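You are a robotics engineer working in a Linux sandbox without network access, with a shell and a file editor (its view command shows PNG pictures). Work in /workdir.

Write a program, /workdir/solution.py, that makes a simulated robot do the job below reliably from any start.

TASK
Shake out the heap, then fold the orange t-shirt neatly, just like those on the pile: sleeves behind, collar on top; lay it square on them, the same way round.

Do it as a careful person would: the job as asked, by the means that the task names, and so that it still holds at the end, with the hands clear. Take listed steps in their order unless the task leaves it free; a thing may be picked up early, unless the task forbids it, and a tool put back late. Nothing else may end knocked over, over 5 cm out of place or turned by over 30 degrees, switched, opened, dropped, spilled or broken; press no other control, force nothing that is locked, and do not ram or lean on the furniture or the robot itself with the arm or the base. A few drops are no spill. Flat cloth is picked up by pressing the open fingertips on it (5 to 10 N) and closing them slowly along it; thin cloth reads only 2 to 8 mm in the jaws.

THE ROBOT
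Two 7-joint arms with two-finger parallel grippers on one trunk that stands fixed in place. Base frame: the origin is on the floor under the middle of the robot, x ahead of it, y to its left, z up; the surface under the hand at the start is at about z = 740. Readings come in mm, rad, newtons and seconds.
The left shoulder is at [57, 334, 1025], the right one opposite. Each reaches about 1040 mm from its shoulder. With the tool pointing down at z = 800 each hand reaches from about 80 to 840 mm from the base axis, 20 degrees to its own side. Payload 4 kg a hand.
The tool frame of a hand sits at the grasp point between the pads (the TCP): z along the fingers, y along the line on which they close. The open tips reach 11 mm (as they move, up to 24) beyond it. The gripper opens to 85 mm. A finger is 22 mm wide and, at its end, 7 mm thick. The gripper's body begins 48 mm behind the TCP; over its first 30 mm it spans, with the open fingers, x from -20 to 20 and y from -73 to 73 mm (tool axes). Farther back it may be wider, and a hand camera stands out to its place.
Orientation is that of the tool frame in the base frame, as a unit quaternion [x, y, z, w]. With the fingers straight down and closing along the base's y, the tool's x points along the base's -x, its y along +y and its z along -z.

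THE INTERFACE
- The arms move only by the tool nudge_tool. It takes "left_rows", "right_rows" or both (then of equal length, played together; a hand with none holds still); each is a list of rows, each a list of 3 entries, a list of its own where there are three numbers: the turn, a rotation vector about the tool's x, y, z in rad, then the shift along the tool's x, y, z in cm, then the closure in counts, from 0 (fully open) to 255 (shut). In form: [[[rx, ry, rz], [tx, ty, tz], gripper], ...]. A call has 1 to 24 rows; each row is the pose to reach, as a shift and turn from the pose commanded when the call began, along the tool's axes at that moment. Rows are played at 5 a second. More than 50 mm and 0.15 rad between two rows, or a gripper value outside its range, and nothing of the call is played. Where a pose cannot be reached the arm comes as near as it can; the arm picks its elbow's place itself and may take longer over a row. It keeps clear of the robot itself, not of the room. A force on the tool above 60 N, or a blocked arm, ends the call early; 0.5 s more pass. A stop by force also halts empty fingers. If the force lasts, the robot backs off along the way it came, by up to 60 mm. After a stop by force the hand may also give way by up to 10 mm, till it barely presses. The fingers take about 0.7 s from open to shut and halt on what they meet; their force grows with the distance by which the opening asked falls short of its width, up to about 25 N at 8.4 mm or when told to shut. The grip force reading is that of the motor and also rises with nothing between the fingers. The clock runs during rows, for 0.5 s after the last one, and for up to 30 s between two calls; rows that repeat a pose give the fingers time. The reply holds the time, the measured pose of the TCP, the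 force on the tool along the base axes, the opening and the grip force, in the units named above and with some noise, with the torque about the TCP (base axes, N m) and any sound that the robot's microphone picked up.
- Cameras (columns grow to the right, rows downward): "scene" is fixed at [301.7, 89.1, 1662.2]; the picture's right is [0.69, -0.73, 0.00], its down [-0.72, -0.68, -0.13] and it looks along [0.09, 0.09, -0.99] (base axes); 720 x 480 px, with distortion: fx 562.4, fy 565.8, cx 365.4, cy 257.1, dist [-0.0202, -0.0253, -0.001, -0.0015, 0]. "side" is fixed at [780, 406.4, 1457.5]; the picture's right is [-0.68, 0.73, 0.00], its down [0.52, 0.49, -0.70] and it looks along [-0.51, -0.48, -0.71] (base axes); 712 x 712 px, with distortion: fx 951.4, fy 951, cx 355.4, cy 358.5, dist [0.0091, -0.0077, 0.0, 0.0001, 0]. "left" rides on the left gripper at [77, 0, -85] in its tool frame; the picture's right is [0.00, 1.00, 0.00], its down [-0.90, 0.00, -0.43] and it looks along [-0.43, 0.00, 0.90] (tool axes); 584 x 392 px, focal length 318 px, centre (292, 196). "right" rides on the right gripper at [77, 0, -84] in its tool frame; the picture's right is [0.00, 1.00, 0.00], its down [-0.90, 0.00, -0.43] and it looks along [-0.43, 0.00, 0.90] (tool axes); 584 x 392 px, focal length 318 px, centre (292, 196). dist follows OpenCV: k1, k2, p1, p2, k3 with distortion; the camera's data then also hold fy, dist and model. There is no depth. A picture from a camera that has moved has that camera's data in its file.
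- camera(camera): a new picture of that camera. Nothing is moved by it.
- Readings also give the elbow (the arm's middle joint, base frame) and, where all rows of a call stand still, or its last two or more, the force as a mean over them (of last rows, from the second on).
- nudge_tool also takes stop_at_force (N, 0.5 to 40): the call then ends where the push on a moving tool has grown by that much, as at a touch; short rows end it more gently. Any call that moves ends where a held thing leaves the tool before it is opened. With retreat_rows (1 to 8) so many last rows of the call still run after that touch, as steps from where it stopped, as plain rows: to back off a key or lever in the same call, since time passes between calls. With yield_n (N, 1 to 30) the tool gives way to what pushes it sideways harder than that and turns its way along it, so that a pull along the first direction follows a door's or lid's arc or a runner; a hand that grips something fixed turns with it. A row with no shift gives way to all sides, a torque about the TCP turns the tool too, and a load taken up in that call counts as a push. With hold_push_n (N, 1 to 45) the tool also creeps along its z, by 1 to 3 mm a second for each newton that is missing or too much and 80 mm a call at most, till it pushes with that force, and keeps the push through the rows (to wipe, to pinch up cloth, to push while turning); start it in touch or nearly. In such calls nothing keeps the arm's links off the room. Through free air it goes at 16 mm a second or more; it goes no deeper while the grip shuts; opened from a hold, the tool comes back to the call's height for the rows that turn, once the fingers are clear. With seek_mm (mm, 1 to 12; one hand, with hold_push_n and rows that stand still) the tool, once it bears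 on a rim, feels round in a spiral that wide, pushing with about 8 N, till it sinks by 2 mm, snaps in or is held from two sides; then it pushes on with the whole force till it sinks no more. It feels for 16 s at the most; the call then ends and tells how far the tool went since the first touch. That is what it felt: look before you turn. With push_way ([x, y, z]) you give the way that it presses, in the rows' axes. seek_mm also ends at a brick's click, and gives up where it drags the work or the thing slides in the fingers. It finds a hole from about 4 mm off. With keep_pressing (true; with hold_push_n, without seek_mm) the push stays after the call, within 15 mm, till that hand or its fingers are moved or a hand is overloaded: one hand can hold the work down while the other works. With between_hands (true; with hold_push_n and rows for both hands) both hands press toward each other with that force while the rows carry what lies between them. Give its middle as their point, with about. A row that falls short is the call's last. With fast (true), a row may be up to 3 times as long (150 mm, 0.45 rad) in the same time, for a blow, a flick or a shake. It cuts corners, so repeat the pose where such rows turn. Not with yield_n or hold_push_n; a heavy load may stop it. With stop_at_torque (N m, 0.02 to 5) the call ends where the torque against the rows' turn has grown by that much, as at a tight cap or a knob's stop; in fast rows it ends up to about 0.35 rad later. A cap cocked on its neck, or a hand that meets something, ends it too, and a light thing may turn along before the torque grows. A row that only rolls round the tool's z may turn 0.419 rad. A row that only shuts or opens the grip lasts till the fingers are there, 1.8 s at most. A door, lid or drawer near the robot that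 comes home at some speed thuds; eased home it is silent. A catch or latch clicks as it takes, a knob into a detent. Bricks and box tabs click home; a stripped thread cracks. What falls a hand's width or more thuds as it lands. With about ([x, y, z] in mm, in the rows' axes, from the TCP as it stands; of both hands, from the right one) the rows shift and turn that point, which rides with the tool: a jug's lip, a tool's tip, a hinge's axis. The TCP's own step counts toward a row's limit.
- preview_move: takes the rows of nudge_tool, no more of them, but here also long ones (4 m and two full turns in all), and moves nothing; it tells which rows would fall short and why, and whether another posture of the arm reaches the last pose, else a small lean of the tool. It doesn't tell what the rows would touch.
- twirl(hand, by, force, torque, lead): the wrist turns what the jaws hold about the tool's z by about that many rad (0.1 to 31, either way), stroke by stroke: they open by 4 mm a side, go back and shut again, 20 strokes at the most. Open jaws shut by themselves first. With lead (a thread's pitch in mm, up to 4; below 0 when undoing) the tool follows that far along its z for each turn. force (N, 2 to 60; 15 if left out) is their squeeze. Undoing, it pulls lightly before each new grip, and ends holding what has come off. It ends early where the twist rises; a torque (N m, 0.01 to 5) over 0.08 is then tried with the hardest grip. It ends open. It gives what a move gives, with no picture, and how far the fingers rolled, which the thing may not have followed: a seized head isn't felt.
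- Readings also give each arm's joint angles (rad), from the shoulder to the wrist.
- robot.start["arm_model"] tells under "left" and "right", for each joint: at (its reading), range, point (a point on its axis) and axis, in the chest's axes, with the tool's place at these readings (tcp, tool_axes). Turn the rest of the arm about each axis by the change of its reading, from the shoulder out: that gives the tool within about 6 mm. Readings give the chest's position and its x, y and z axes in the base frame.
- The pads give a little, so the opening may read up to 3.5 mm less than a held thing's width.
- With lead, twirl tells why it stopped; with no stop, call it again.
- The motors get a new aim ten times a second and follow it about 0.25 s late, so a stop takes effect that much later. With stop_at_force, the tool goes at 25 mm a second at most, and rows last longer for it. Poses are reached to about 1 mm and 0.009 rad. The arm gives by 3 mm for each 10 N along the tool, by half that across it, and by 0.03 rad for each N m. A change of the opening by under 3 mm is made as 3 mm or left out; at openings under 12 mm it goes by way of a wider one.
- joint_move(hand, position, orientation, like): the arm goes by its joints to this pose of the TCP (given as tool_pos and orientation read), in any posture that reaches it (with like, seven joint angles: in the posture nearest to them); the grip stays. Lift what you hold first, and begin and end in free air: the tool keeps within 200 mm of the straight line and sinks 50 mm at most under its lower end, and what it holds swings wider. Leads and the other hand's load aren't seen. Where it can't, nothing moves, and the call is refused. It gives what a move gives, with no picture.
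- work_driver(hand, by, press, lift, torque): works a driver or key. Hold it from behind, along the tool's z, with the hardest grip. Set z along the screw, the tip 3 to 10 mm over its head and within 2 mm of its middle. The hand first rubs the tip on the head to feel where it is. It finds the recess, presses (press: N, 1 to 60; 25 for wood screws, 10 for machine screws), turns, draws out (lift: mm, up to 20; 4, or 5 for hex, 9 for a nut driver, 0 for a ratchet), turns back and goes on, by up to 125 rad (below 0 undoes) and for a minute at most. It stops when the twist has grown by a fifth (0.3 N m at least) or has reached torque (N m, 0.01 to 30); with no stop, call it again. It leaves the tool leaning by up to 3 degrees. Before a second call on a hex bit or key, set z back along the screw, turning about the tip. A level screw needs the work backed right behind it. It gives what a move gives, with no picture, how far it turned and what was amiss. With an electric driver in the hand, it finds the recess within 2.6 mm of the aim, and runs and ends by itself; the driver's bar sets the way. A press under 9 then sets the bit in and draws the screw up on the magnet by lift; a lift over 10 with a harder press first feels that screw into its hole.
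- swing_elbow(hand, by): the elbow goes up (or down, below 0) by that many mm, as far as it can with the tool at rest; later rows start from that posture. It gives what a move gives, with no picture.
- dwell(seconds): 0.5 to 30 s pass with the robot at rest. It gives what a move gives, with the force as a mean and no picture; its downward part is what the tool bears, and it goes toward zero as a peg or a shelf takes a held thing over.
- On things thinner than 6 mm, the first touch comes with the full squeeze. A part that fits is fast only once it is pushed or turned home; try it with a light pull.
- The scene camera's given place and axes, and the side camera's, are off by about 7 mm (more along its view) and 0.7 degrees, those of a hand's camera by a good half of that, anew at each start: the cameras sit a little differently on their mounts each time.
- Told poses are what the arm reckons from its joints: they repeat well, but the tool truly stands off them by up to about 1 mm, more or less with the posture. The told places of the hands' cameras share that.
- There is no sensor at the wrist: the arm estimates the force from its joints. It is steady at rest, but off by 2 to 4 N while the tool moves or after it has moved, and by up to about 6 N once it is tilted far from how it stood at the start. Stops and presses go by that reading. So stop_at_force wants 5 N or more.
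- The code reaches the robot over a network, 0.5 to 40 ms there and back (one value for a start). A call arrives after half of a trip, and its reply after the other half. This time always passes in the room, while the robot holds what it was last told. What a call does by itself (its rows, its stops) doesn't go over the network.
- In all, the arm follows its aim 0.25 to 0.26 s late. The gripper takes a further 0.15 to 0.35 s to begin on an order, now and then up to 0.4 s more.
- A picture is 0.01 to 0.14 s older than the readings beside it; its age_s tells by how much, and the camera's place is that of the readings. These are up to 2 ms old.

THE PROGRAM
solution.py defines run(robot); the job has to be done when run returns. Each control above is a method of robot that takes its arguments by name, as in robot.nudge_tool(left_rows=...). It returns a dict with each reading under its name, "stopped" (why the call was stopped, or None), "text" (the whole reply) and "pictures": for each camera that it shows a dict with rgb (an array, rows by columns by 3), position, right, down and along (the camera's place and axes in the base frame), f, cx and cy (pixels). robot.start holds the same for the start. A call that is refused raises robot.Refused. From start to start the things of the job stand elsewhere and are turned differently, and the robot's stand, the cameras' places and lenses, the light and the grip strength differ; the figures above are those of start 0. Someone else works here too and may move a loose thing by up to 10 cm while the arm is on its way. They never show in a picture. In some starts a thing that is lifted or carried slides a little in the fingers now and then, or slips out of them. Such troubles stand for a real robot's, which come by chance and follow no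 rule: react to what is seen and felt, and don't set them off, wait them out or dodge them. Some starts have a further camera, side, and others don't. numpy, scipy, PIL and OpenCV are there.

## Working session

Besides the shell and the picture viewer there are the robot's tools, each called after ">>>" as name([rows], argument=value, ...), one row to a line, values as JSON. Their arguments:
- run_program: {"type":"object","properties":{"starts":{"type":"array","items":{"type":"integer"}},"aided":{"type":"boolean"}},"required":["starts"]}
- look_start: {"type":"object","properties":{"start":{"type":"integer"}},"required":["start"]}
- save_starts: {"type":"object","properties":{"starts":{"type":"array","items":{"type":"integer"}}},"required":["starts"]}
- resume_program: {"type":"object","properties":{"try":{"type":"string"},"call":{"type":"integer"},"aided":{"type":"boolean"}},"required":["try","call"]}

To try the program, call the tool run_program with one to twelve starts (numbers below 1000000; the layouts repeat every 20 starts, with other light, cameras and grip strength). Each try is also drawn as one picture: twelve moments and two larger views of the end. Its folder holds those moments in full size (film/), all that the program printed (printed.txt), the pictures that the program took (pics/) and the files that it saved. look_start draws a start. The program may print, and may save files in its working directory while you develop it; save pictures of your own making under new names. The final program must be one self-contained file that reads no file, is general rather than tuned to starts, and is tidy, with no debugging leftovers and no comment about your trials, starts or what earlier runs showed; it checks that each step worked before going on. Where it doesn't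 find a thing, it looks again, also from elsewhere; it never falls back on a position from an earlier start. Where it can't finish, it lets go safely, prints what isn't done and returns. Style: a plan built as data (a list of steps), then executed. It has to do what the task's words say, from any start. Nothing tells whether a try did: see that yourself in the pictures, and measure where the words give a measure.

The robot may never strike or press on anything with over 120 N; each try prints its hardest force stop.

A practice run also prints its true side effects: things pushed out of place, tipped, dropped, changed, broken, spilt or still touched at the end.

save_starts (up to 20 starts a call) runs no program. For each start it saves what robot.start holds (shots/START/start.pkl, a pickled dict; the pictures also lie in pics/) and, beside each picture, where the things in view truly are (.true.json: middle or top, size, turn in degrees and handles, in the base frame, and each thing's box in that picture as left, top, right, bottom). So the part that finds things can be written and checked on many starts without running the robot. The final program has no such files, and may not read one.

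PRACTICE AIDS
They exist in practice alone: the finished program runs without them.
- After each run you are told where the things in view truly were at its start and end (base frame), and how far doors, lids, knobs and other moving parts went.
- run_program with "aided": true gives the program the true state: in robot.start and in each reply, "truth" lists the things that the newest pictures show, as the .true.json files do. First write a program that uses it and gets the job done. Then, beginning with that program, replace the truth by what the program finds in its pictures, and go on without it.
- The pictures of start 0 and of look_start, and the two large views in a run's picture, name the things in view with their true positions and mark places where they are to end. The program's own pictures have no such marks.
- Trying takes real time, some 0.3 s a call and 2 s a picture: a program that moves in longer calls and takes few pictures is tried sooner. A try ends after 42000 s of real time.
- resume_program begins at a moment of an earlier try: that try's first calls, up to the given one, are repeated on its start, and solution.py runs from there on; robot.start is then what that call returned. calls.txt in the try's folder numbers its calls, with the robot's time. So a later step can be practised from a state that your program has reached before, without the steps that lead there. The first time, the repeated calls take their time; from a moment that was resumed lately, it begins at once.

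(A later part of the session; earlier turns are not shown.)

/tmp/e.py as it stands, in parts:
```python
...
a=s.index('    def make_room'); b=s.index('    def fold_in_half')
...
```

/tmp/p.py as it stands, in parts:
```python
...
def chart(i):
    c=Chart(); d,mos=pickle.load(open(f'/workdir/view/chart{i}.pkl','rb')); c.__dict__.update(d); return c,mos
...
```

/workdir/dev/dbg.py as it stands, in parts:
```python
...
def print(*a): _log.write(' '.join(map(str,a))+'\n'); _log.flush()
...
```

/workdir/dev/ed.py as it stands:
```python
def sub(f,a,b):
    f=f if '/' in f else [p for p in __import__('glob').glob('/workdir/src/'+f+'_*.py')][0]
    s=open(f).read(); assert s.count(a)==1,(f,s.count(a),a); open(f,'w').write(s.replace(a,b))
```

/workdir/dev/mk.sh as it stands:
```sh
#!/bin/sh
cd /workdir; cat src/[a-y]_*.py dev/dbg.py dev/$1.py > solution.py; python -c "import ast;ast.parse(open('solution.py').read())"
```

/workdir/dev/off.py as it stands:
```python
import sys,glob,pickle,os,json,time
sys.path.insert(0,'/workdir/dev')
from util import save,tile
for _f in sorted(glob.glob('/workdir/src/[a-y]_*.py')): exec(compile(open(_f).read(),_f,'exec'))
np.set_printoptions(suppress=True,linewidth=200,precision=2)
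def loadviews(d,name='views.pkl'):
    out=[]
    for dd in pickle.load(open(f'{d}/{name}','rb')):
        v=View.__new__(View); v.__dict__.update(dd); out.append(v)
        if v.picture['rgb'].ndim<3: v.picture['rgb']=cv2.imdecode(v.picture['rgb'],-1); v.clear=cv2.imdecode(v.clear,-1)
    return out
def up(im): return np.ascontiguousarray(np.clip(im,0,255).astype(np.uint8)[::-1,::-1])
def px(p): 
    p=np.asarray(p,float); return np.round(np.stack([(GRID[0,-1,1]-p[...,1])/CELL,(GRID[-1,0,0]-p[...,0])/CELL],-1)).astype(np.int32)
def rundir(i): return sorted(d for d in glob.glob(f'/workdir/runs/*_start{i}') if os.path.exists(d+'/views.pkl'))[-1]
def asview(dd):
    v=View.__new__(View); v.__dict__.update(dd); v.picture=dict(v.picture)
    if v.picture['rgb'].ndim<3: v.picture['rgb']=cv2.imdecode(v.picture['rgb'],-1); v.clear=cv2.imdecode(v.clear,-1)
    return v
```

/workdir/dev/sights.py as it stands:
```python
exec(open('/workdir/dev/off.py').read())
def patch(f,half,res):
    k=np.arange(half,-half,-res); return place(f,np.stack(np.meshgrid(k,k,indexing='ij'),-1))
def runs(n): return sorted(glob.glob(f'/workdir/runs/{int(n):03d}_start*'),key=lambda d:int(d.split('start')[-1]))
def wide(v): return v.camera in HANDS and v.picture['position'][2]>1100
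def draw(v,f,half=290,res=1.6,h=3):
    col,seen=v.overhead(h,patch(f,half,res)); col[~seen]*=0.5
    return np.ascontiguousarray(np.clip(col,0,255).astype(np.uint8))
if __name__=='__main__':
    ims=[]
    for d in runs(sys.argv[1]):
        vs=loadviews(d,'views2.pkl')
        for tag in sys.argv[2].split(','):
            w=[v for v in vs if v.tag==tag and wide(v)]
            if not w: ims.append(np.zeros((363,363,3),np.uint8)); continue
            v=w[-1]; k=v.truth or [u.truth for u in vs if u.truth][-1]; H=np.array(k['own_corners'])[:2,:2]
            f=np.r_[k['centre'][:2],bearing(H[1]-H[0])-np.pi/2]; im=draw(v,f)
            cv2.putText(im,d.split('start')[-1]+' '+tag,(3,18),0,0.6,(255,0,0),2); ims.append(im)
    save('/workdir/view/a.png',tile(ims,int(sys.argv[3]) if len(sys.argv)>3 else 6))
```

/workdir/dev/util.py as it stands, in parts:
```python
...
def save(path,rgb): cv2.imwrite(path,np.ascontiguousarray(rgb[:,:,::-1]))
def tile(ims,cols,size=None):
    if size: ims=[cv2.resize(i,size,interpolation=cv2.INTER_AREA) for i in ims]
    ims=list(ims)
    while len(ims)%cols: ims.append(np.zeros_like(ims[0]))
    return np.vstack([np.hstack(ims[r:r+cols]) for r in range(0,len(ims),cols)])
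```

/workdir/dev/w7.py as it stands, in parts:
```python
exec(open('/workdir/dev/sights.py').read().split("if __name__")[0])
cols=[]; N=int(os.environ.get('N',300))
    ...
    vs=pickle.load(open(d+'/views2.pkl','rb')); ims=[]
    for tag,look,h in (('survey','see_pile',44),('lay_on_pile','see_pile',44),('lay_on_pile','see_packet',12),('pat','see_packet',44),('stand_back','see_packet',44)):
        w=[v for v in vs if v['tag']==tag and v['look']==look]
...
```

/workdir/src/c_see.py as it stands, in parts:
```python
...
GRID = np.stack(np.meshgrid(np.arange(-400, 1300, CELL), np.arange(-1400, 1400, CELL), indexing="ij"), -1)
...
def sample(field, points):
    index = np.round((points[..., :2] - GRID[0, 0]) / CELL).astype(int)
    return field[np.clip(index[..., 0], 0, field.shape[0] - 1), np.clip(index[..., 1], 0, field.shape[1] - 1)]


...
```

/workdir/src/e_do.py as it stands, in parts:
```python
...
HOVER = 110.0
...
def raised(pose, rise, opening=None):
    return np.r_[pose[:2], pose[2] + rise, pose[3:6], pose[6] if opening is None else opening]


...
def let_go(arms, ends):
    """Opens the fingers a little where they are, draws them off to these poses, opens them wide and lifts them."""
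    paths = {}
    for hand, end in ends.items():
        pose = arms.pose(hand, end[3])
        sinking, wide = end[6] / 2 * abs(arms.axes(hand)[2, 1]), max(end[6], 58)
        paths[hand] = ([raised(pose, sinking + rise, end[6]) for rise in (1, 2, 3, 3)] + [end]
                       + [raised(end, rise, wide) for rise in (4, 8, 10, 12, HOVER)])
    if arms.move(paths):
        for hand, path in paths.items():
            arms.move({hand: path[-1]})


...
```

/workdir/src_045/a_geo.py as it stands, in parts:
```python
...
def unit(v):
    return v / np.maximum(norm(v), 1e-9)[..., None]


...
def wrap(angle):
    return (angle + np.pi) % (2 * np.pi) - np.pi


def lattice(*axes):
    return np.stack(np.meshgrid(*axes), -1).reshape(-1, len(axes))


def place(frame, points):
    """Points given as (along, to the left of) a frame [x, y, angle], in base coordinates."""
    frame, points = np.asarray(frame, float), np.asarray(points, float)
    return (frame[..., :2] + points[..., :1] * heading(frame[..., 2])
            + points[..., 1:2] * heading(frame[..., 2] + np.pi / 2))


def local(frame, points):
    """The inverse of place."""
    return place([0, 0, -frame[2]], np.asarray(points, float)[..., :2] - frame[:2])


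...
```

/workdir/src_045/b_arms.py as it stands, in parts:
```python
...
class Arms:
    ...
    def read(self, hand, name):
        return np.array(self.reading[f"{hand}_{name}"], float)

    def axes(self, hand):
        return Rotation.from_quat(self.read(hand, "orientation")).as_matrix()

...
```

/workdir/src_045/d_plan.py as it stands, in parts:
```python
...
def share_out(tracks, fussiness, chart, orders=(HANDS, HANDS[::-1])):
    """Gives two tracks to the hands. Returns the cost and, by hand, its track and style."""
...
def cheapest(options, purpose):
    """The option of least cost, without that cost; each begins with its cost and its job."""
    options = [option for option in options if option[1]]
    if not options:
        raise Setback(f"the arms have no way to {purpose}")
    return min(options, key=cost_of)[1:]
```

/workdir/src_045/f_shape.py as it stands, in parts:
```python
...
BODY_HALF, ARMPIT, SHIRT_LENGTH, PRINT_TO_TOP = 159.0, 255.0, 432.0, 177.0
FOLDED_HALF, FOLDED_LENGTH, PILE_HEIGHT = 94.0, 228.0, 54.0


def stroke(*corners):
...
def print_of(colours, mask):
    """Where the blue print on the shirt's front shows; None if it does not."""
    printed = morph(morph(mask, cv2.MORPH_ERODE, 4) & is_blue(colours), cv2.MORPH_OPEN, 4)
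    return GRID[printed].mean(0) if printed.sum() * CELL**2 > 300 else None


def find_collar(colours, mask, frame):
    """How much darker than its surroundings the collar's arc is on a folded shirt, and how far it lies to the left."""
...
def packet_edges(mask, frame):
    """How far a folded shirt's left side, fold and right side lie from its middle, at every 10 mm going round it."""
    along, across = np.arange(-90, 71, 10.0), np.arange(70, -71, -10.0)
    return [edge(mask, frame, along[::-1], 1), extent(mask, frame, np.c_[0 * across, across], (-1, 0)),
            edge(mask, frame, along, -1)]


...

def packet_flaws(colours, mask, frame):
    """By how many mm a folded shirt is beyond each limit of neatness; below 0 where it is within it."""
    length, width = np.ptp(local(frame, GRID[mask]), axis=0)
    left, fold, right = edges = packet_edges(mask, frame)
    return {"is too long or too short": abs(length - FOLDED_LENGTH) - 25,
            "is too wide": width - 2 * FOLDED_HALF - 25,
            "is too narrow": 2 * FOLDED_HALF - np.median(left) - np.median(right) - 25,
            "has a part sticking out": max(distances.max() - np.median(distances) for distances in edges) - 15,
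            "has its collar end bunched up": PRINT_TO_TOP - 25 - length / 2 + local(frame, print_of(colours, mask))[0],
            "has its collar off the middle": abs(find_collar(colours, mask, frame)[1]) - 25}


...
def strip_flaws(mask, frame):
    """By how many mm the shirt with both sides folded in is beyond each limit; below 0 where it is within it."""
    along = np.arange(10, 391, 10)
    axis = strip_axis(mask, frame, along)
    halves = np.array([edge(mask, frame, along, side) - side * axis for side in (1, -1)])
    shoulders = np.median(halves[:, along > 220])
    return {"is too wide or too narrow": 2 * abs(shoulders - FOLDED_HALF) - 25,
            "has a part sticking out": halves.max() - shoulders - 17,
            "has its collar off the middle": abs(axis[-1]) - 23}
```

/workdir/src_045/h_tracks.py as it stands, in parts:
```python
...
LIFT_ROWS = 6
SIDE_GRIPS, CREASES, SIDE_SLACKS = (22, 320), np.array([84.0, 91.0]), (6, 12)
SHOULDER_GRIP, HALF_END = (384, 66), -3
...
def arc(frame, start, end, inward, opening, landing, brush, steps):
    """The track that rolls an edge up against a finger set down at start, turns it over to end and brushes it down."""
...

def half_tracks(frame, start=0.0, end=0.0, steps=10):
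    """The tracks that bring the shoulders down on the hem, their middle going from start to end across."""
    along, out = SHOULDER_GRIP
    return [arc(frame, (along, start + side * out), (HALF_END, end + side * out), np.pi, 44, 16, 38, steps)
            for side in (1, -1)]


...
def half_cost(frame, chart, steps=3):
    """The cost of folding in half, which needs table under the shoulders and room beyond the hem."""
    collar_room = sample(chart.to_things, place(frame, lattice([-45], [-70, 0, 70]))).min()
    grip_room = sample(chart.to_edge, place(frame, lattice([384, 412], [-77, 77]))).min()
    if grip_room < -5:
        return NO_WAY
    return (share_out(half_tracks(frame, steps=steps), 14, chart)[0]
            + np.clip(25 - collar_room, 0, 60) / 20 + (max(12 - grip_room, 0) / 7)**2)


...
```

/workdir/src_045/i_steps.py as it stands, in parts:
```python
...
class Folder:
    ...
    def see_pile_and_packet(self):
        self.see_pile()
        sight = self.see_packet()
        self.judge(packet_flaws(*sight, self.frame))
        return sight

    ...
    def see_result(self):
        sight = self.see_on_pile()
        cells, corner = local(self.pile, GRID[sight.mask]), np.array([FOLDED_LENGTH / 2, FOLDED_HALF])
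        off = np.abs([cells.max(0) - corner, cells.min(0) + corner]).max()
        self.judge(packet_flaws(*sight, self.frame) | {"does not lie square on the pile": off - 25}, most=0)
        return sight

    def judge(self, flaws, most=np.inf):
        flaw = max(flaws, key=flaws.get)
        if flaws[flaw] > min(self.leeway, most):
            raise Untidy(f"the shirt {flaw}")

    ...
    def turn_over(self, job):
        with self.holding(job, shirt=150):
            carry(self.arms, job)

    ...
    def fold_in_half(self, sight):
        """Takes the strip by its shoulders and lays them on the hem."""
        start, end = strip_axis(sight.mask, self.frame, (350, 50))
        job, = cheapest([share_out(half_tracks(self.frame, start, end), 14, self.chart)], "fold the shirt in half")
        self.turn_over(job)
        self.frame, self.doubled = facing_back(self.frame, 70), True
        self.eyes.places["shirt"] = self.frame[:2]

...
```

View /workdir/view/a.png

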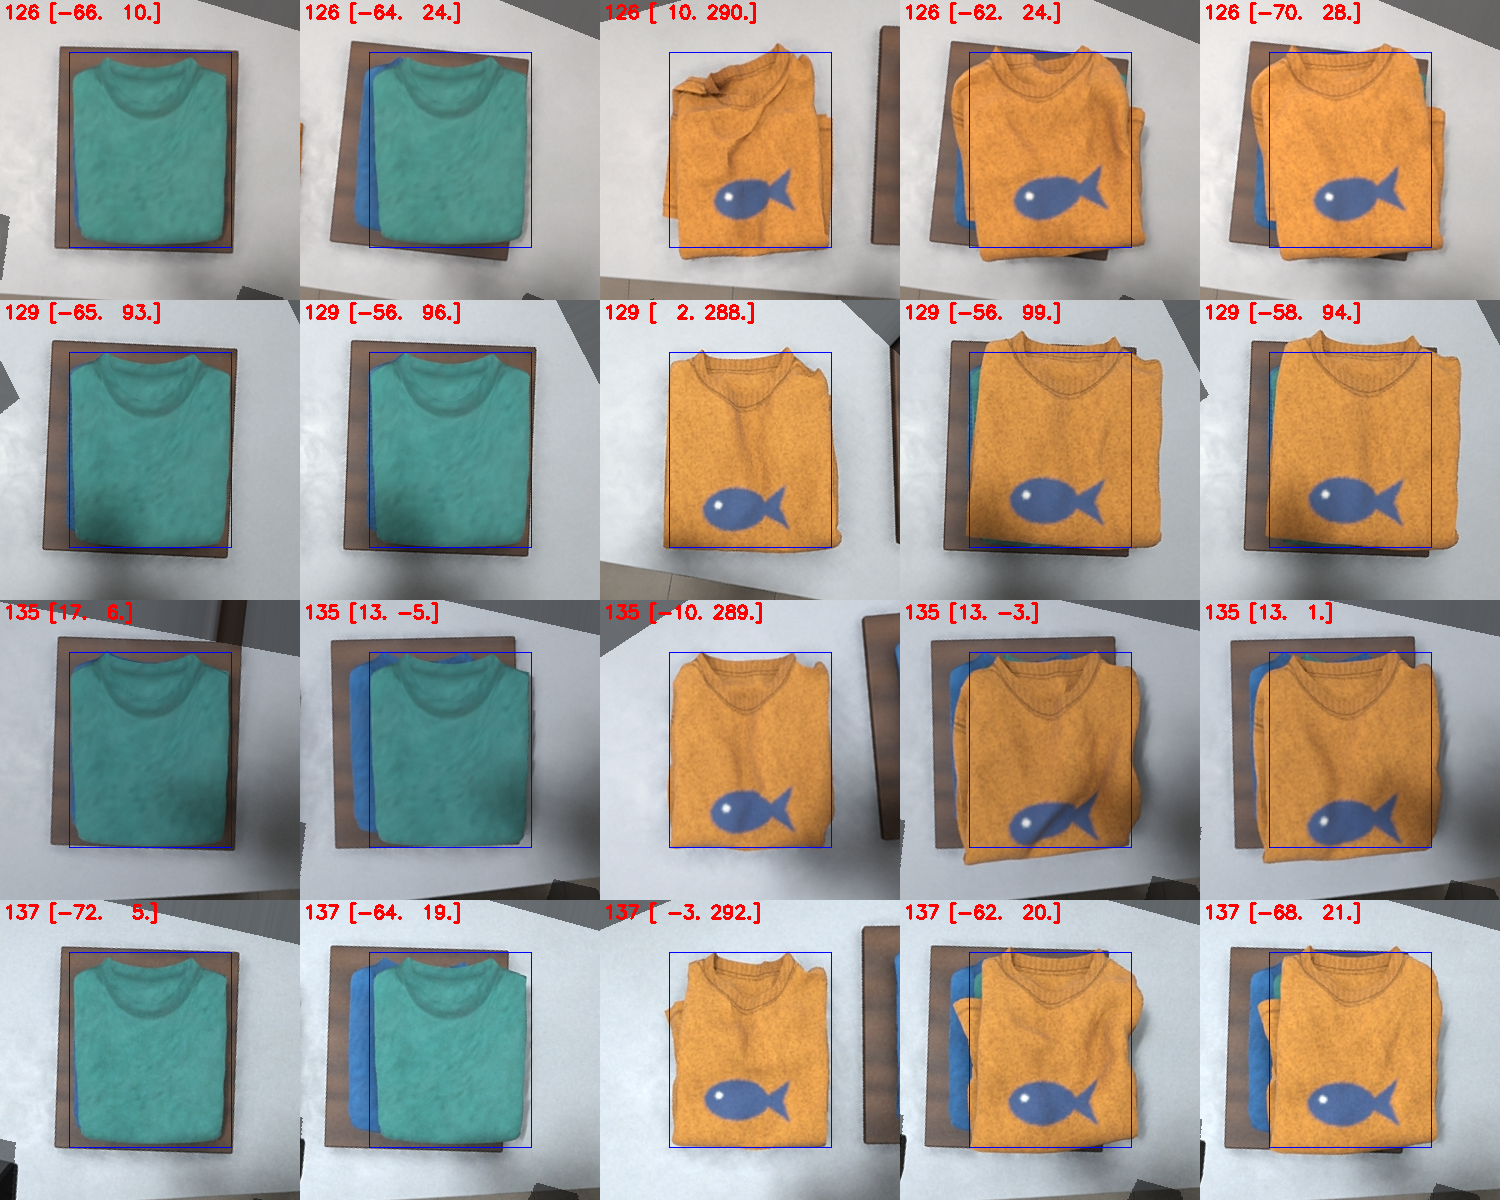

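```bash
cd /workdir && cat > dev/w8.py <<'E'
exec(open('/workdir/dev/sights.py').read().split("if __name__")[0])
for n in sys.argv[1].split(','):
  for d in runs(n):
    s=d.split('start')[-1]
    if sys.argv[2]!='all' and s not in sys.argv[2].split(','): continue
    vs=pickle.load(open(d+'/views2.pkl','rb')); P=[(v['tag'],v['pile']) for v in vs if v['look']=='see_pile' and v['pile'] is not None]
    if len(P)>1: print(n,s,*[f"{t} {local(P[0][1],p).round()} {np.degrees(wrap(p[2]-P[0][1][2])):.0f}" for t,p in P[1:]])
E
python dev/w8.py 33,34,44,45 all | cut -c1-120; cat > dev/w9.py <<'E'
exec(open('/workdir/dev/sights.py').read().split("if __name__")[0])
ims=[]
for s in sys.argv[1].split(','):
    vs=pickle.load(open(f'/workdir/runs/{s}/views2.pkl','rb')); P=[v['pile'] for v in vs if v['look']=='see_pile'][0]; row=[]
    for v in vs:
        if v['look'] and v['tag'] not in('pat','stand_back','lay_on_pile','survey'):
            v=asview(v); im=draw(v,np.r_[place(P,(0,110)),P[2]],220,2.4,30)[:180,:180].copy(); cv2.putText(im,v.tag,(3,14),0,0.5,(255,0,0),1); row.append(im)
    ims+=(row+[row[0]*0]*20)[:20]
save('/workdir/view/a.png',tile(ims,10))
E
python dev/w9.py 045_start126,045_start135,045_start137
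```

```text
33 81 line_up [ 0. -1.] 1 lay_on_pile [ 0. -1.] 1
33 82 line_up [-0.  0.] -0 lay_on_pile [0. 0.] 0 line_up [1. 0.] 0 lay_on_pile [ 1. -0.] 0
33 83 line_up [-0.  0.] 0 lay_on_pile [-0. -0.] -0
33 84 line_up [ 1. -2.] 1 lay_on_pile [ 1. -1.] 1
33 85 line_up [-1. -1.] -0 lay_on_pile [-1. -1.] -0
33 86 line_up [-0. -1.] 0 lay_on_pile [-0. -0.] 0
33 87 line_up [-0. -0.] 0 line_up [-0. -0.] 0 line_up [-0. -0.] -0 lay_on_pile [-0. -1.] -0 line_up [-0. -0.] -0 lay_on_
33 88 line_up [-0. -1.] 1 lay_on_pile [-0. -0.] 1
33 89 line_up [-1.  1.] 0 lay_on_pile [-0.  0.] 0
33 94 line_up [-1.  0.] -1 lay_on_pile [-0.  0.] 0
34 80 line_up [-0. -1.] -0 lay_on_pile [ 0. -0.] -0
34 82 line_up [-0.  0.] 0 lay_on_pile [-0.  0.] 0
34 87 line_up [-1.  0.] 0 lay_on_pile [ 0. -1.] -0
34 90 line_up [ 0. -1.] -0 lay_on_pile [ 0. -1.] -0
34 91 line_up [-1.  0.] -0 lay_on_pile [1. 0.] 0
34 92 line_up [ 1. -0.] -0 lay_on_pile [ 0. -0.] -0
34 93 line_up [-0. -0.] 0 lay_on_pile [-0. -0.] -0
34 95 line_up [ 0. -8.] -0 lay_on_pile [ 1. -8.] -0
34 96 line_up [ 0. -0.] 0 lay_on_pile [ 0. -0.] -0
34 97 line_up [-0. -8.] -3 lay_on_pile [ -0. -10.] -2
34 98 line_up [-0.  1.] -1 lay_on_pile [0. 1.] -0
34 99 line_up [0. 1.] 0 lay_on_pile [0. 0.] 0
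44 100 line_up [ 0. -1.] 0 lay_on_pile [ 0. -0.] 0
44 102 line_up [ 0. -1.] 0 lay_on_pile [ 0. -1.] 0
44 103 line_up [1. 0.] -0 lay_on_pile [0. 0.] -0
44 105 line_up [1. 1.] -0 lay_on_pile [0. 0.] 0
44 107 line_up [ 0. -0.] 0 lay_on_pile [ 0. -0.] 0
44 108 line_up [-0.  0.] 0 lay_on_pile [-0.  0.] 1
44 110 line_up [-1.  1.] -1 lay_on_pile [-0.  1.] -0
44 112 line_up [-1. -0.] 0 lay_on_pile [-0. -0.] 0
44 116 line_up [ 0. -1.] 0 lay_on_pile [-0. -1.] -0
44 118 line_up [-1. -1.] 0 lay_on_pile [-0. -0.] 1
45 121 line_up [1. 1.] -1 lay_on_pile [0. 0.] -0
45 122 line_up [1. 0.] -0 lay_on_pile [0. 0.] -0
45 125 line_up [-1. -0.] 0 lay_on_pile [-1. -0.] 0
45 126 line_up [  3. -22.] 5 lay_on_pile [  3. -22.] 5
45 129 line_up [-0. -0.] -1 lay_on_pile [-0.  0.] -1
45 134 line_up [-0.  1.] -0 lay_on_pile [0. 0.] -0
45 135 line_up [ -4. -27.] -3 lay_on_pile [ -4. -26.] -3
45 136 line_up [ 0. -0.] -0 lay_on_pile [ 0. -0.] -0
45 137 line_up [ -1. -37.] -0 lay_on_pile [  0. -38.] -0
45 139 line_up [ 0. -0.] 0 lay_on_pile [ 0. -0.] 0
```

View /workdir/view/a.png

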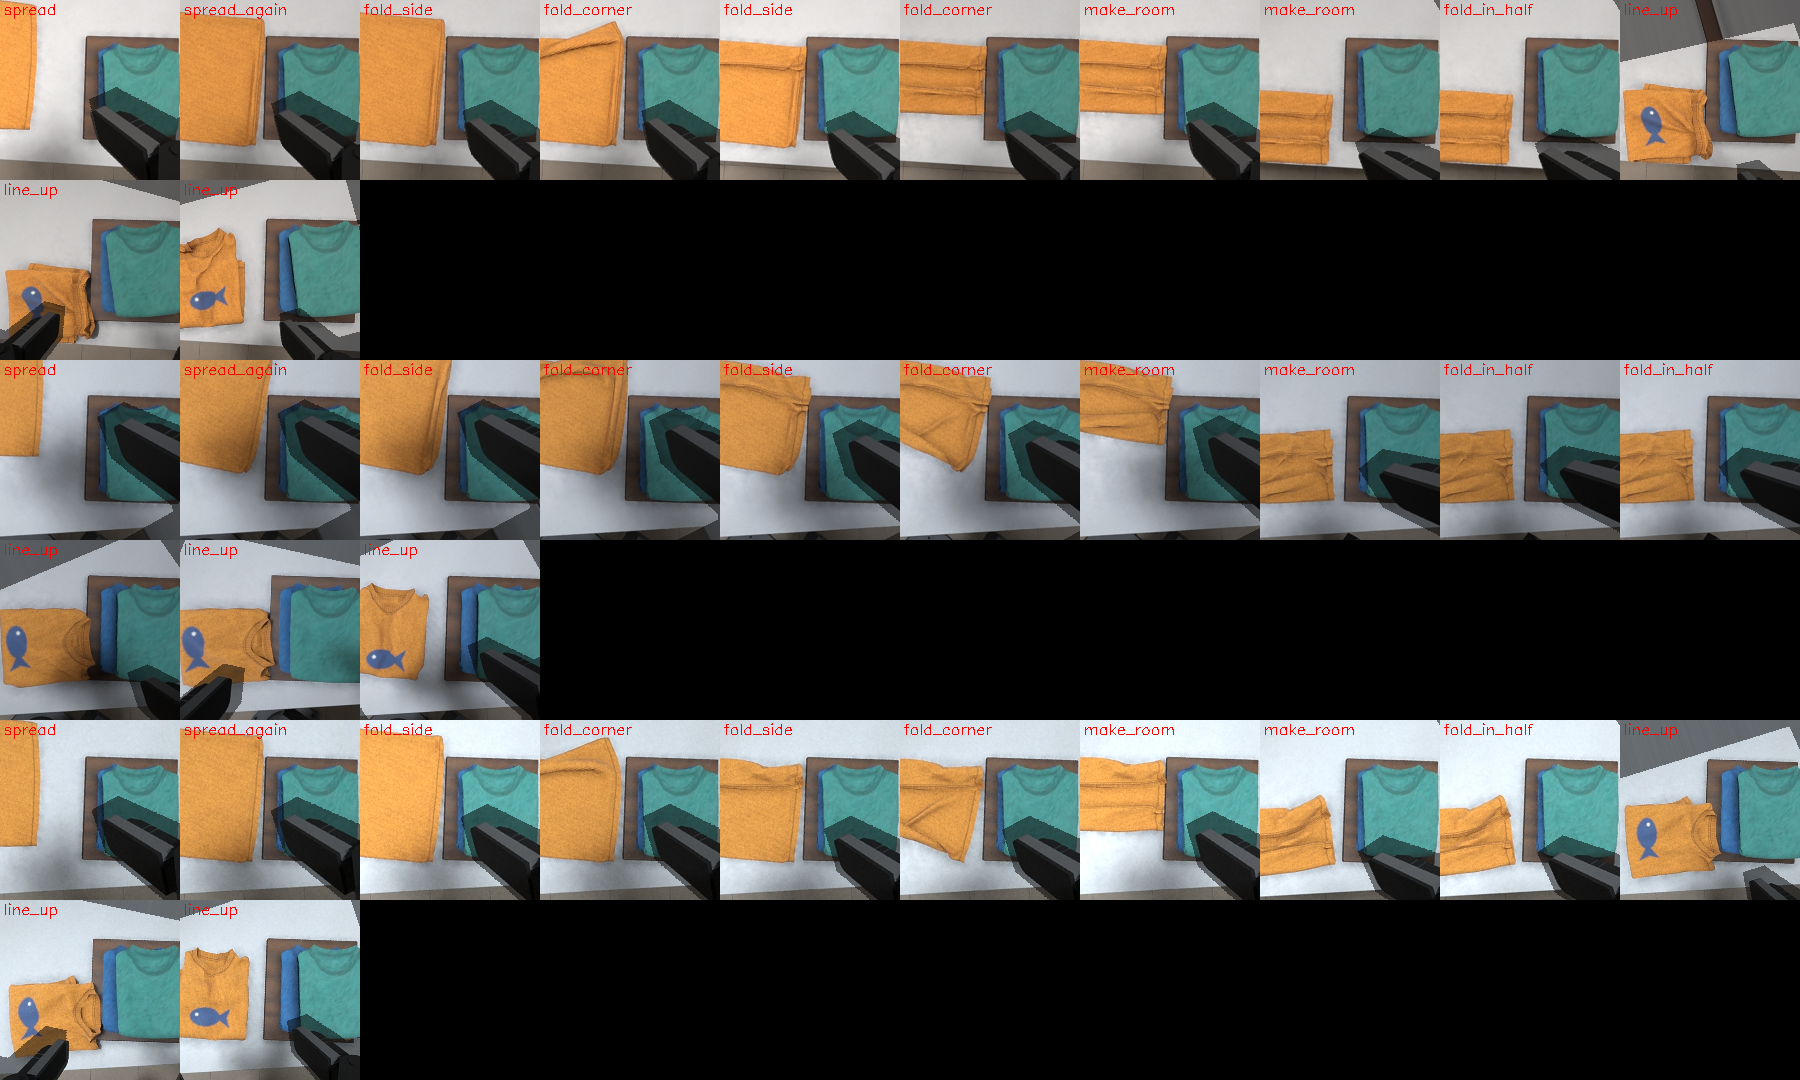

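```bash
cd /workdir && for s in 126 135 137; do echo $s; sed -n '/== make_room/,/== line_up/p' runs/045_start$s/log.txt | grep -v "^flat\|approach" | cut -c1-150; done
```

```text
126
== make_room
NOTE [-12,-9,-21]
cost 9.4 slide the shirt [ 382.29 -548.92    0.83]
JOB l [ 686. -398.] [-1.57  0.    0.    0.45] lean 0.87>0.49 r [ 518. -582.] [-0.52  0.    0.    0.45] lean 0.00>0.00
[ 15] press t 202.8 l p[ 686 -398  753] F[0.0, -0.3, 1.3] w76.4 r p[ 518 -583  745] F[-2.8, 0.6, 7.7] w77.2
[ 62] carry t 205.7 l p[ 612 -298  748] F[0.8, -1.4, 4.4] w76.8 r p[ 445 -485  744] F[1.6, -2.6, 12.0] w77.2
[ 53] let_go t 209.3 l p[ 610 -299  900] F[-0.1, -0.1, -1.2] w85.2 r p[ 443 -482  894] F[-1.2, 0.7, 0.5] w85.2
== fold_in_half
cost 5.0 fold the shirt in half
JOB l [ 599. -202.] [-3.14  0.3   1.    0.45] lean 0.55>0.94 r [ 698. -289.] [-3.14  0.    0.    0.45] lean 0.07>0.35
[ 30] press t 244.6 l p[ 600 -202  747] F[0.3, -2.2, 3.1] w44.8 r p[ 699 -289  744] F[-1.9, -0.3, 6.2] w44.4
[ 65] pinch t 248.1 l p[ 585 -219  748] F[0.5, -0.9, 3.5] w4.0 r p[ 684 -305  743] F[-0.9, -1.1, 5.5] w4.0
[145] carry t 252.7 l p[ 335 -514  763] F[1.2, -0.4, -1.4] w4.0 r p[ 434 -603  759] F[-1.0, 2.4, 2.6] w4.0
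[ 90] let_go t 255.9 l p[ 311 -544  897] F[0.5, -1.2, -1.6] w58.0 r p[ 411 -630  894] F[-0.6, 0.6, 0.2] w58.0
== line_up
135
== make_room
NOTE [-15,-11,-14]
cost 13.2 slide the shirt [ 293.82 -546.08    0.54]
JOB r [ 554. -606.] [-3.14  0.    0.    0.45] lean 0.00>0.00
[ 12] press t 247.2 l p[ 385  430 1082] F[1.6, -1.1, 1.7] w84.9 r p[ 554 -606  742] F[-4.5, -0.5, 4.7] w76.5
[ 31] carry t 249.2 l p[ 385  430 1082] F[1.5, -0.8, 1.4] w84.9 r p[ 479 -437  743] F[-1.9, -0.3, 6.1] w76.5
[ 31] let_go t 253.1 l p[ 385  430 1082] F[1.2, -1.4, 1.7] w84.9 r p[ 480 -436  897] F[-4.6, -0.7, 1.9] w85.2
== fold_in_half
cost 5.8 fold the shirt in half
JOB l [ 608. -280.] [-3.14  0.3   1.    0.45] lean 0.73>0.91 r [ 679. -391.] [-3.14  0.    0.    0.45] lean 0.07>0.35
While about to fold it in half, collar on top: the shirt seems to have been moved
== fold_in_half
cost 5.6 fold the shirt in half
JOB l [ 606. -279.] [-3.14  0.3   1.    0.45] lean 0.73>0.91 r [ 678. -390.] [-3.14  0.    0.    0.45] lean 0.07>0.35
[ 13] press t 287.2 l p[ 606 -281  750] F[-1.8, -2.2, 4.2] w44.4 r p[ 678 -390  742] F[-3.2, 1.2, 5.9] w44.4
[ 53] pinch t 290.2 l p[ 591 -291  752] F[1.3, -0.7, 4.4] w3.9 r p[ 661 -401  743] F[-1.2, 1.9, 6.3] w4.5
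[ 79] carry t 294.7 l p[ 271 -519  763] F[0.7, -0.5, 0.5] w3.9 r p[ 345 -629  760] F[0.1, 2.4, 1.8] w4.5
[ 40] let_go t 298.3 l p[ 240 -538  895] F[1.1, 0.0, 0.5] w57.9 r p[ 313 -649  893] F[-2.6, 1.8, 0.9] w58.5
== line_up
137
== make_room
NOTE [-13,-10,-14]
cost 12.1 slide the shirt [ 355.28 -578.41    0.68]
JOB r [ 588. -553.] [-3.14  0.    0.    0.45] lean 0.00>0.00
[ 24] press t 210.3 l p[ 379  430 1081] F[-1.1, -1.0, -0.4] w85.2 r p[ 590 -553  744] F[-1.4, -0.9, 5.1] w76.9
[ 42] carry t 211.7 l p[ 379  430 1081] F[-1.1, -0.8, 0.1] w85.2 r p[ 523 -445  743] F[0.4, -1.5, 5.5] w77.2
[ 40] let_go t 215.3 l p[ 379  430 1081] F[-1.1, -1.0, -0.5] w85.2 r p[ 522 -443  895] F[0.0, 1.6, -0.7] w85.2
== fold_in_half
cost 4.8 fold the shirt in half
JOB l [ 622. -270.] [-3.14  0.    1.    0.45] lean 0.44>0.81 r [ 706. -372.] [-3.14  0.    0.    0.45] lean 0.07>0.35
[ 16] press t 231.7 l p[ 622 -270  747] F[-2.0, -0.1, 1.1] w44.3 r p[ 707 -373  744] F[-2.3, -2.0, 4.8] w44.3
[ 66] pinch t 235.1 l p[ 606 -284  748] F[-0.8, 0.6, 2.5] w5.3 r p[ 690 -385  744] F[1.3, 0.7, 5.8] w4.3
[221] carry t 240.3 l p[ 321 -551  760] F[-0.9, -0.6, -0.3] w3.1 r p[ 406 -653  760] F[-1.1, 2.3, 0.7] w4.0
[ 44] let_go t 243.4 l p[ 295 -576  898] F[0.4, 0.0, -1.7] w58.3 r p[ 378 -678  894] F[-0.4, 1.4, -2.5] w58.0
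== line_up
```

```bash
cd /workdir && python - <<'E'
exec(open('/workdir/dev/ed.py').read())
sub('e','''    """Opens the fingers a little where they are, draws them off to these poses, opens them wide and lifts them."""
    paths = {}
    for hand, end in ends.items():
        pose = arms.pose(hand, end[3])
        sinking, wide = end[6] / 2 * abs(arms.axes(hand)[2, 1]), max(end[6], 58)
        paths[hand] = ([raised(pose, sinking + rise, end[6]) for rise in (1, 2, 3, 3)] + [end]
                       + [raised(end, rise, wide) for rise in (4, 8, 10, 12, HOVER)])''','''    """Opens the fingers a little, draws them off to these poses, opens them wide backward and lifts them."""
    paths = {}
    for hand, end in ends.items():
        pose = arms.pose(hand, end[3])
        sinking, wide = end[6] / 2 * abs(arms.axes(hand)[2, 1]), max(end[6], 58)
        back = np.r_[unit(pose[:2] - end[:2]) * (wide - end[6]) / 2, np.zeros(5)]
        paths[hand] = ([raised(pose, sinking + rise, end[6]) for rise in (1, 2, 3, 3)] + [end]
                       + [raised(end + back, rise, wide) for rise in (6, 10, 12, 14, HOVER)])''')
sub('h','''def half_tracks(frame, start=0.0, end=0.0, steps=10):
    """The tracks that bring the shoulders down on the hem, their middle going from start to end across."""
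    along, out = SHOULDER_GRIP
    return [arc(frame, (along, start + side * out), (HALF_END, end + side * out), np.pi, 44, 16, 38, steps)
            for side in (1, -1)]''','''def room_beyond_hem(frame, chart):
    return 35 + sample(chart.to_things, place(frame, lattice([-35], [-70, 0, 70]))).min()


def half_tracks(frame, chart, start=0.0, end=0.0, steps=10):
    """The tracks that bring the shoulders down on the hem, their middle going from start to end across."""
    (along, out), brush = SHOULDER_GRIP, np.clip(room_beyond_hem(frame, chart) - 12, 14, 38)
    return [arc(frame, (along, start + side * out), (HALF_END, end + side * out), np.pi, 44, 16, brush, steps)
            for side in (1, -1)]''')
sub('h','''    collar_room = sample(chart.to_things, place(frame, lattice([-45], [-70, 0, 70]))).min()
''','''    hem_room = room_beyond_hem(frame, chart)
''')
sub('h','''    return (share_out(half_tracks(frame, steps=steps), 14, chart)[0]
            + np.clip(25 - collar_room, 0, 60) / 20 + (max(12 - grip_room, 0) / 7)**2)''','''    return (share_out(half_tracks(frame, chart, steps=steps), 14, chart)[0]
            + np.interp(hem_room, (0, 25, 70), (6, 2.2, 0)) + (max(12 - grip_room, 0) / 7)**2)''')
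sub('i','''        job, = cheapest([share_out(half_tracks(self.frame, start, end), 14, self.chart)], "fold the shirt in half")
        self.turn_over(job)''','''        tracks = half_tracks(self.frame, self.chart, start, end)
        self.turn_over(*cheapest([share_out(tracks, 14, self.chart)], "fold the shirt in half"))''')
E
for d in runs/044_* runs/045_*; do echo -n "${d#runs/} "; sed -n '/== make_room/,$p' $d/log.txt | grep -E "^NOTE \[.*,|^on pile" | tr '\n' ' ' | sed 's/NOTE//g; s/on pile//g; s/  */ /g'; echo; done
```

```text
044_start100  [-23,-15,-21] [-24,-16,-24,-8,-27,-19] [ 4. 288.] -1.4 [-24,-8,-36,-13,-30,-21,-15] [-1. 0.] 1.1 
044_start102  [-14,-12,-15] [-17,-29,-11,-10,-23,-19] [ -2. 288.] -0.3 [-17,-16,-27,-11,-26,-23,-17] [ 2. -6.] 2.3 
044_start103  [-13,-14,-23] [-23,-32,-15,-12,-26,-21] [ 10. 287.] 3.6 [-18,-19,-26,-12,-21,-23,-18] [-1. 0.] -0.7 
044_start105  [-21,-16,-23] [-22,-23,-14,-10,-21,-23] [ 3. 289.] -1.9 [-21,-24,-17,-8,-29,-21,-12] [5. 7.] 5.0 
044_start107  [-19,-13,-21] [-19,-26,-21,-12,-28,-17] [ -1. 288.] -0.1 [-20,-12,-32,-11,-26,-25,-18] [3. 1.] 0.2 
044_start108  [-21,-13,-21] [-16,-20,-21,-12,-24,-15] [ 0. 292.] -5.1 [-21,-14,-33,-13,-20,-23,-14] [-3. -4.] 1.9 
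044_start110  [-16,-14,-20] [-21,-41,-6,-13,-22,-21] [ 3. 287.] -1.2 [-24,-25,-18,-9,-23,-23,-21] [-1. -0.] 1.8 
044_start112  [-20,-13,-22] [-20,-29,-19,-13,-24,-19] [ 2. 288.] 2.2 [-23,-16,-27,-11,-26,-23,-13] [ 1. -6.] 1.7 
044_start115  [-20,-7,-12] 
044_start116  [-25,-11,-20] [-23,-17,-29,-11,-40,-25] [ 3. 294.] 2.5 [-24,-12,-34,-12,-37,-25,-16] [-3. -1.] 2.1 
044_start117  [-21,-12,-11] 
044_start118  [-16,-14,-21] [-16,-35,-6,-10,-24,5] [ 8. 285.] -0.8 [-20,-16,-23,-5,-23,-17,-20] [ 4. -4.] -0.3 
045_start121  [-14,-15,-18] [-21,-21,-23,-11,-24,-25] [ 5. 288.] -2.7 [-23,-17,-27,-12,-25,-17,-14] [-4. 1.] 5.1 
045_start122  [-21,-12,-17] [-21,-27,-16,-12,-24,-17] [ -3. 290.] 1.4 [-18,-19,-21,-10,-25,-21,-19] [ 1. -3.] 2.2 
045_start124 
045_start125  [-15,-13,-17] [-21,-27,-13,-8,-29,-21] [ -0. 292.] -2.0 [-19,-22,-22,-12,-30,-23,-19] [ 3. -3.] -3.5 
045_start126  [-12,-9,-21] [-6,-17,-23,-8,-27,-25] [ 10. 290.] -3.9 [-15,-1,-29,-5,-21,-19,-7] [-2. 1.] 4.8 
045_start129  [-15,-13,-19] [-17,-8,-31,-10,-35,-17] [ 2. 288.] -4.1 [-19,-1,-41,-11,-33,-19,-2] [ 8. -12.] -4.2 
045_start134  [-10,-14,-15] [-23,-34,-12,-12,-26,-25] [ -1. 286.] -1.9 [-13,-17,-26,-10,-17,-23,-14] [-4. -2.] -0.5 
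045_start135  [-15,-11,-14] [-24,-22,-21,-11,-33,-19] [-10. 289.] -3.7 [-23,-8,-38,-13,-35,-23,-13] [-5. 3.] 2.4 
045_start136  [-18,-15,-20] [-22,-24,-24,-12,-29,-15] [ 5. 286.] 1.5 [-24,-14,-29,-11,-25,-9,-18] [-0. -3.] 2.2 
045_start137  [-13,-10,-14] [-22,-26,-13,-6,-19,-25] [ -3. 292.] -2.3 [-24,-13,-22,-7,-22,-19,-19] [-3. -1.] 1.3 
045_start138  [-22,-15,-17] 
045_start139  [-23,-11,-22] [-18,-20,-23,-10,-29,-11] [ 6. 289.] 0.9 [-18,-13,-34,-13,-28,-17,-7] [-6. -5.] 4.5 
```

```bash
cd /workdir && python - <<'E'
exec(open('/workdir/dev/ed.py').read())
sub('h','np.array([84.0, 91.0])','np.array([82.0, 89.0])')
sub('f','''def packet_flaws(colours, mask, frame):
    """By how many mm a folded shirt is beyond each limit of neatness; below 0 where it is within it."""
    length, width = np.ptp(local(frame, GRID[mask]), axis=0)
    left, fold, right = edges = packet_edges(mask, frame)
    return {"is too long or too short": abs(length - FOLDED_LENGTH) - 25,
            "is too wide": width - 2 * FOLDED_HALF - 25,
            "is too narrow": 2 * FOLDED_HALF - np.median(left) - np.median(right) - 25,
            "has a part sticking out": max(distances.max() - np.median(distances) for distances in edges) - 15,
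            "has its collar end bunched up": PRINT_TO_TOP - 25 - length / 2 + local(frame, print_of(colours, mask))[0],
            "has its collar off the middle": abs(find_collar(colours, mask, frame)[1]) - 25}''','''def packet_flaws(colours, mask, frame, settling=0.0):
    """By how many mm a folded shirt that may yet settle is beyond each limit of neatness; below 0 where it is within it."""
    length, width = np.ptp(local(frame, GRID[mask]), axis=0)
    left, fold, right = edges = packet_edges(mask, frame)
    above_print, play = length / 2 - local(frame, print_of(colours, mask))[0], SIZE_LIMIT + settling
    return {"is too long or too short": abs(length - FOLDED_LENGTH) - play,
            "is too wide": width + settling - 2 * FOLDED_HALF - SIZE_LIMIT,
            "is too narrow": 2 * FOLDED_HALF - np.median(left) - np.median(right) - play,
            "has a part sticking out": max(distances.max() - np.median(distances) for distances in edges) - JUT_LIMIT,
            "has its collar end bunched up": PRINT_TO_TOP - above_print - play,
            "has its collar off the middle": abs(find_collar(colours, mask, frame)[1]) - play}''')
sub('f','''    return {"is too wide or too narrow": 2 * abs(shoulders - FOLDED_HALF) - 25,
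            "has a part sticking out": halves.max() - shoulders - 17,
            "has its collar off the middle": abs(axis[-1]) - 23}''','''    return {"is too wide or too narrow": abs(2 * shoulders + SETTLING / 2 - 2 * FOLDED_HALF) - SIZE_LIMIT,
            "has a part sticking out": halves.max() - shoulders - JUT_LIMIT - 2,
            "has its collar off the middle": abs(axis[-1]) - SIZE_LIMIT + 2}''')
sub('f','''FOLDED_HALF, FOLDED_LENGTH, PILE_HEIGHT = 94.0, 228.0, 54.0
''','''FOLDED_HALF, FOLDED_LENGTH, PILE_HEIGHT = 94.0, 228.0, 54.0
SIZE_LIMIT, JUT_LIMIT, SETTLING = 25.0, 15.0, 8.0
''')
sub('i','self.judge(packet_flaws(*sight, self.frame))','self.judge(packet_flaws(*sight, self.frame, SETTLING))')
sub('i','off - 25}','off - SIZE_LIMIT}')
E
echo 'ROUNDS=2' > dev/two.py; sh dev/mk.sh two
```

```text
(no output)
```

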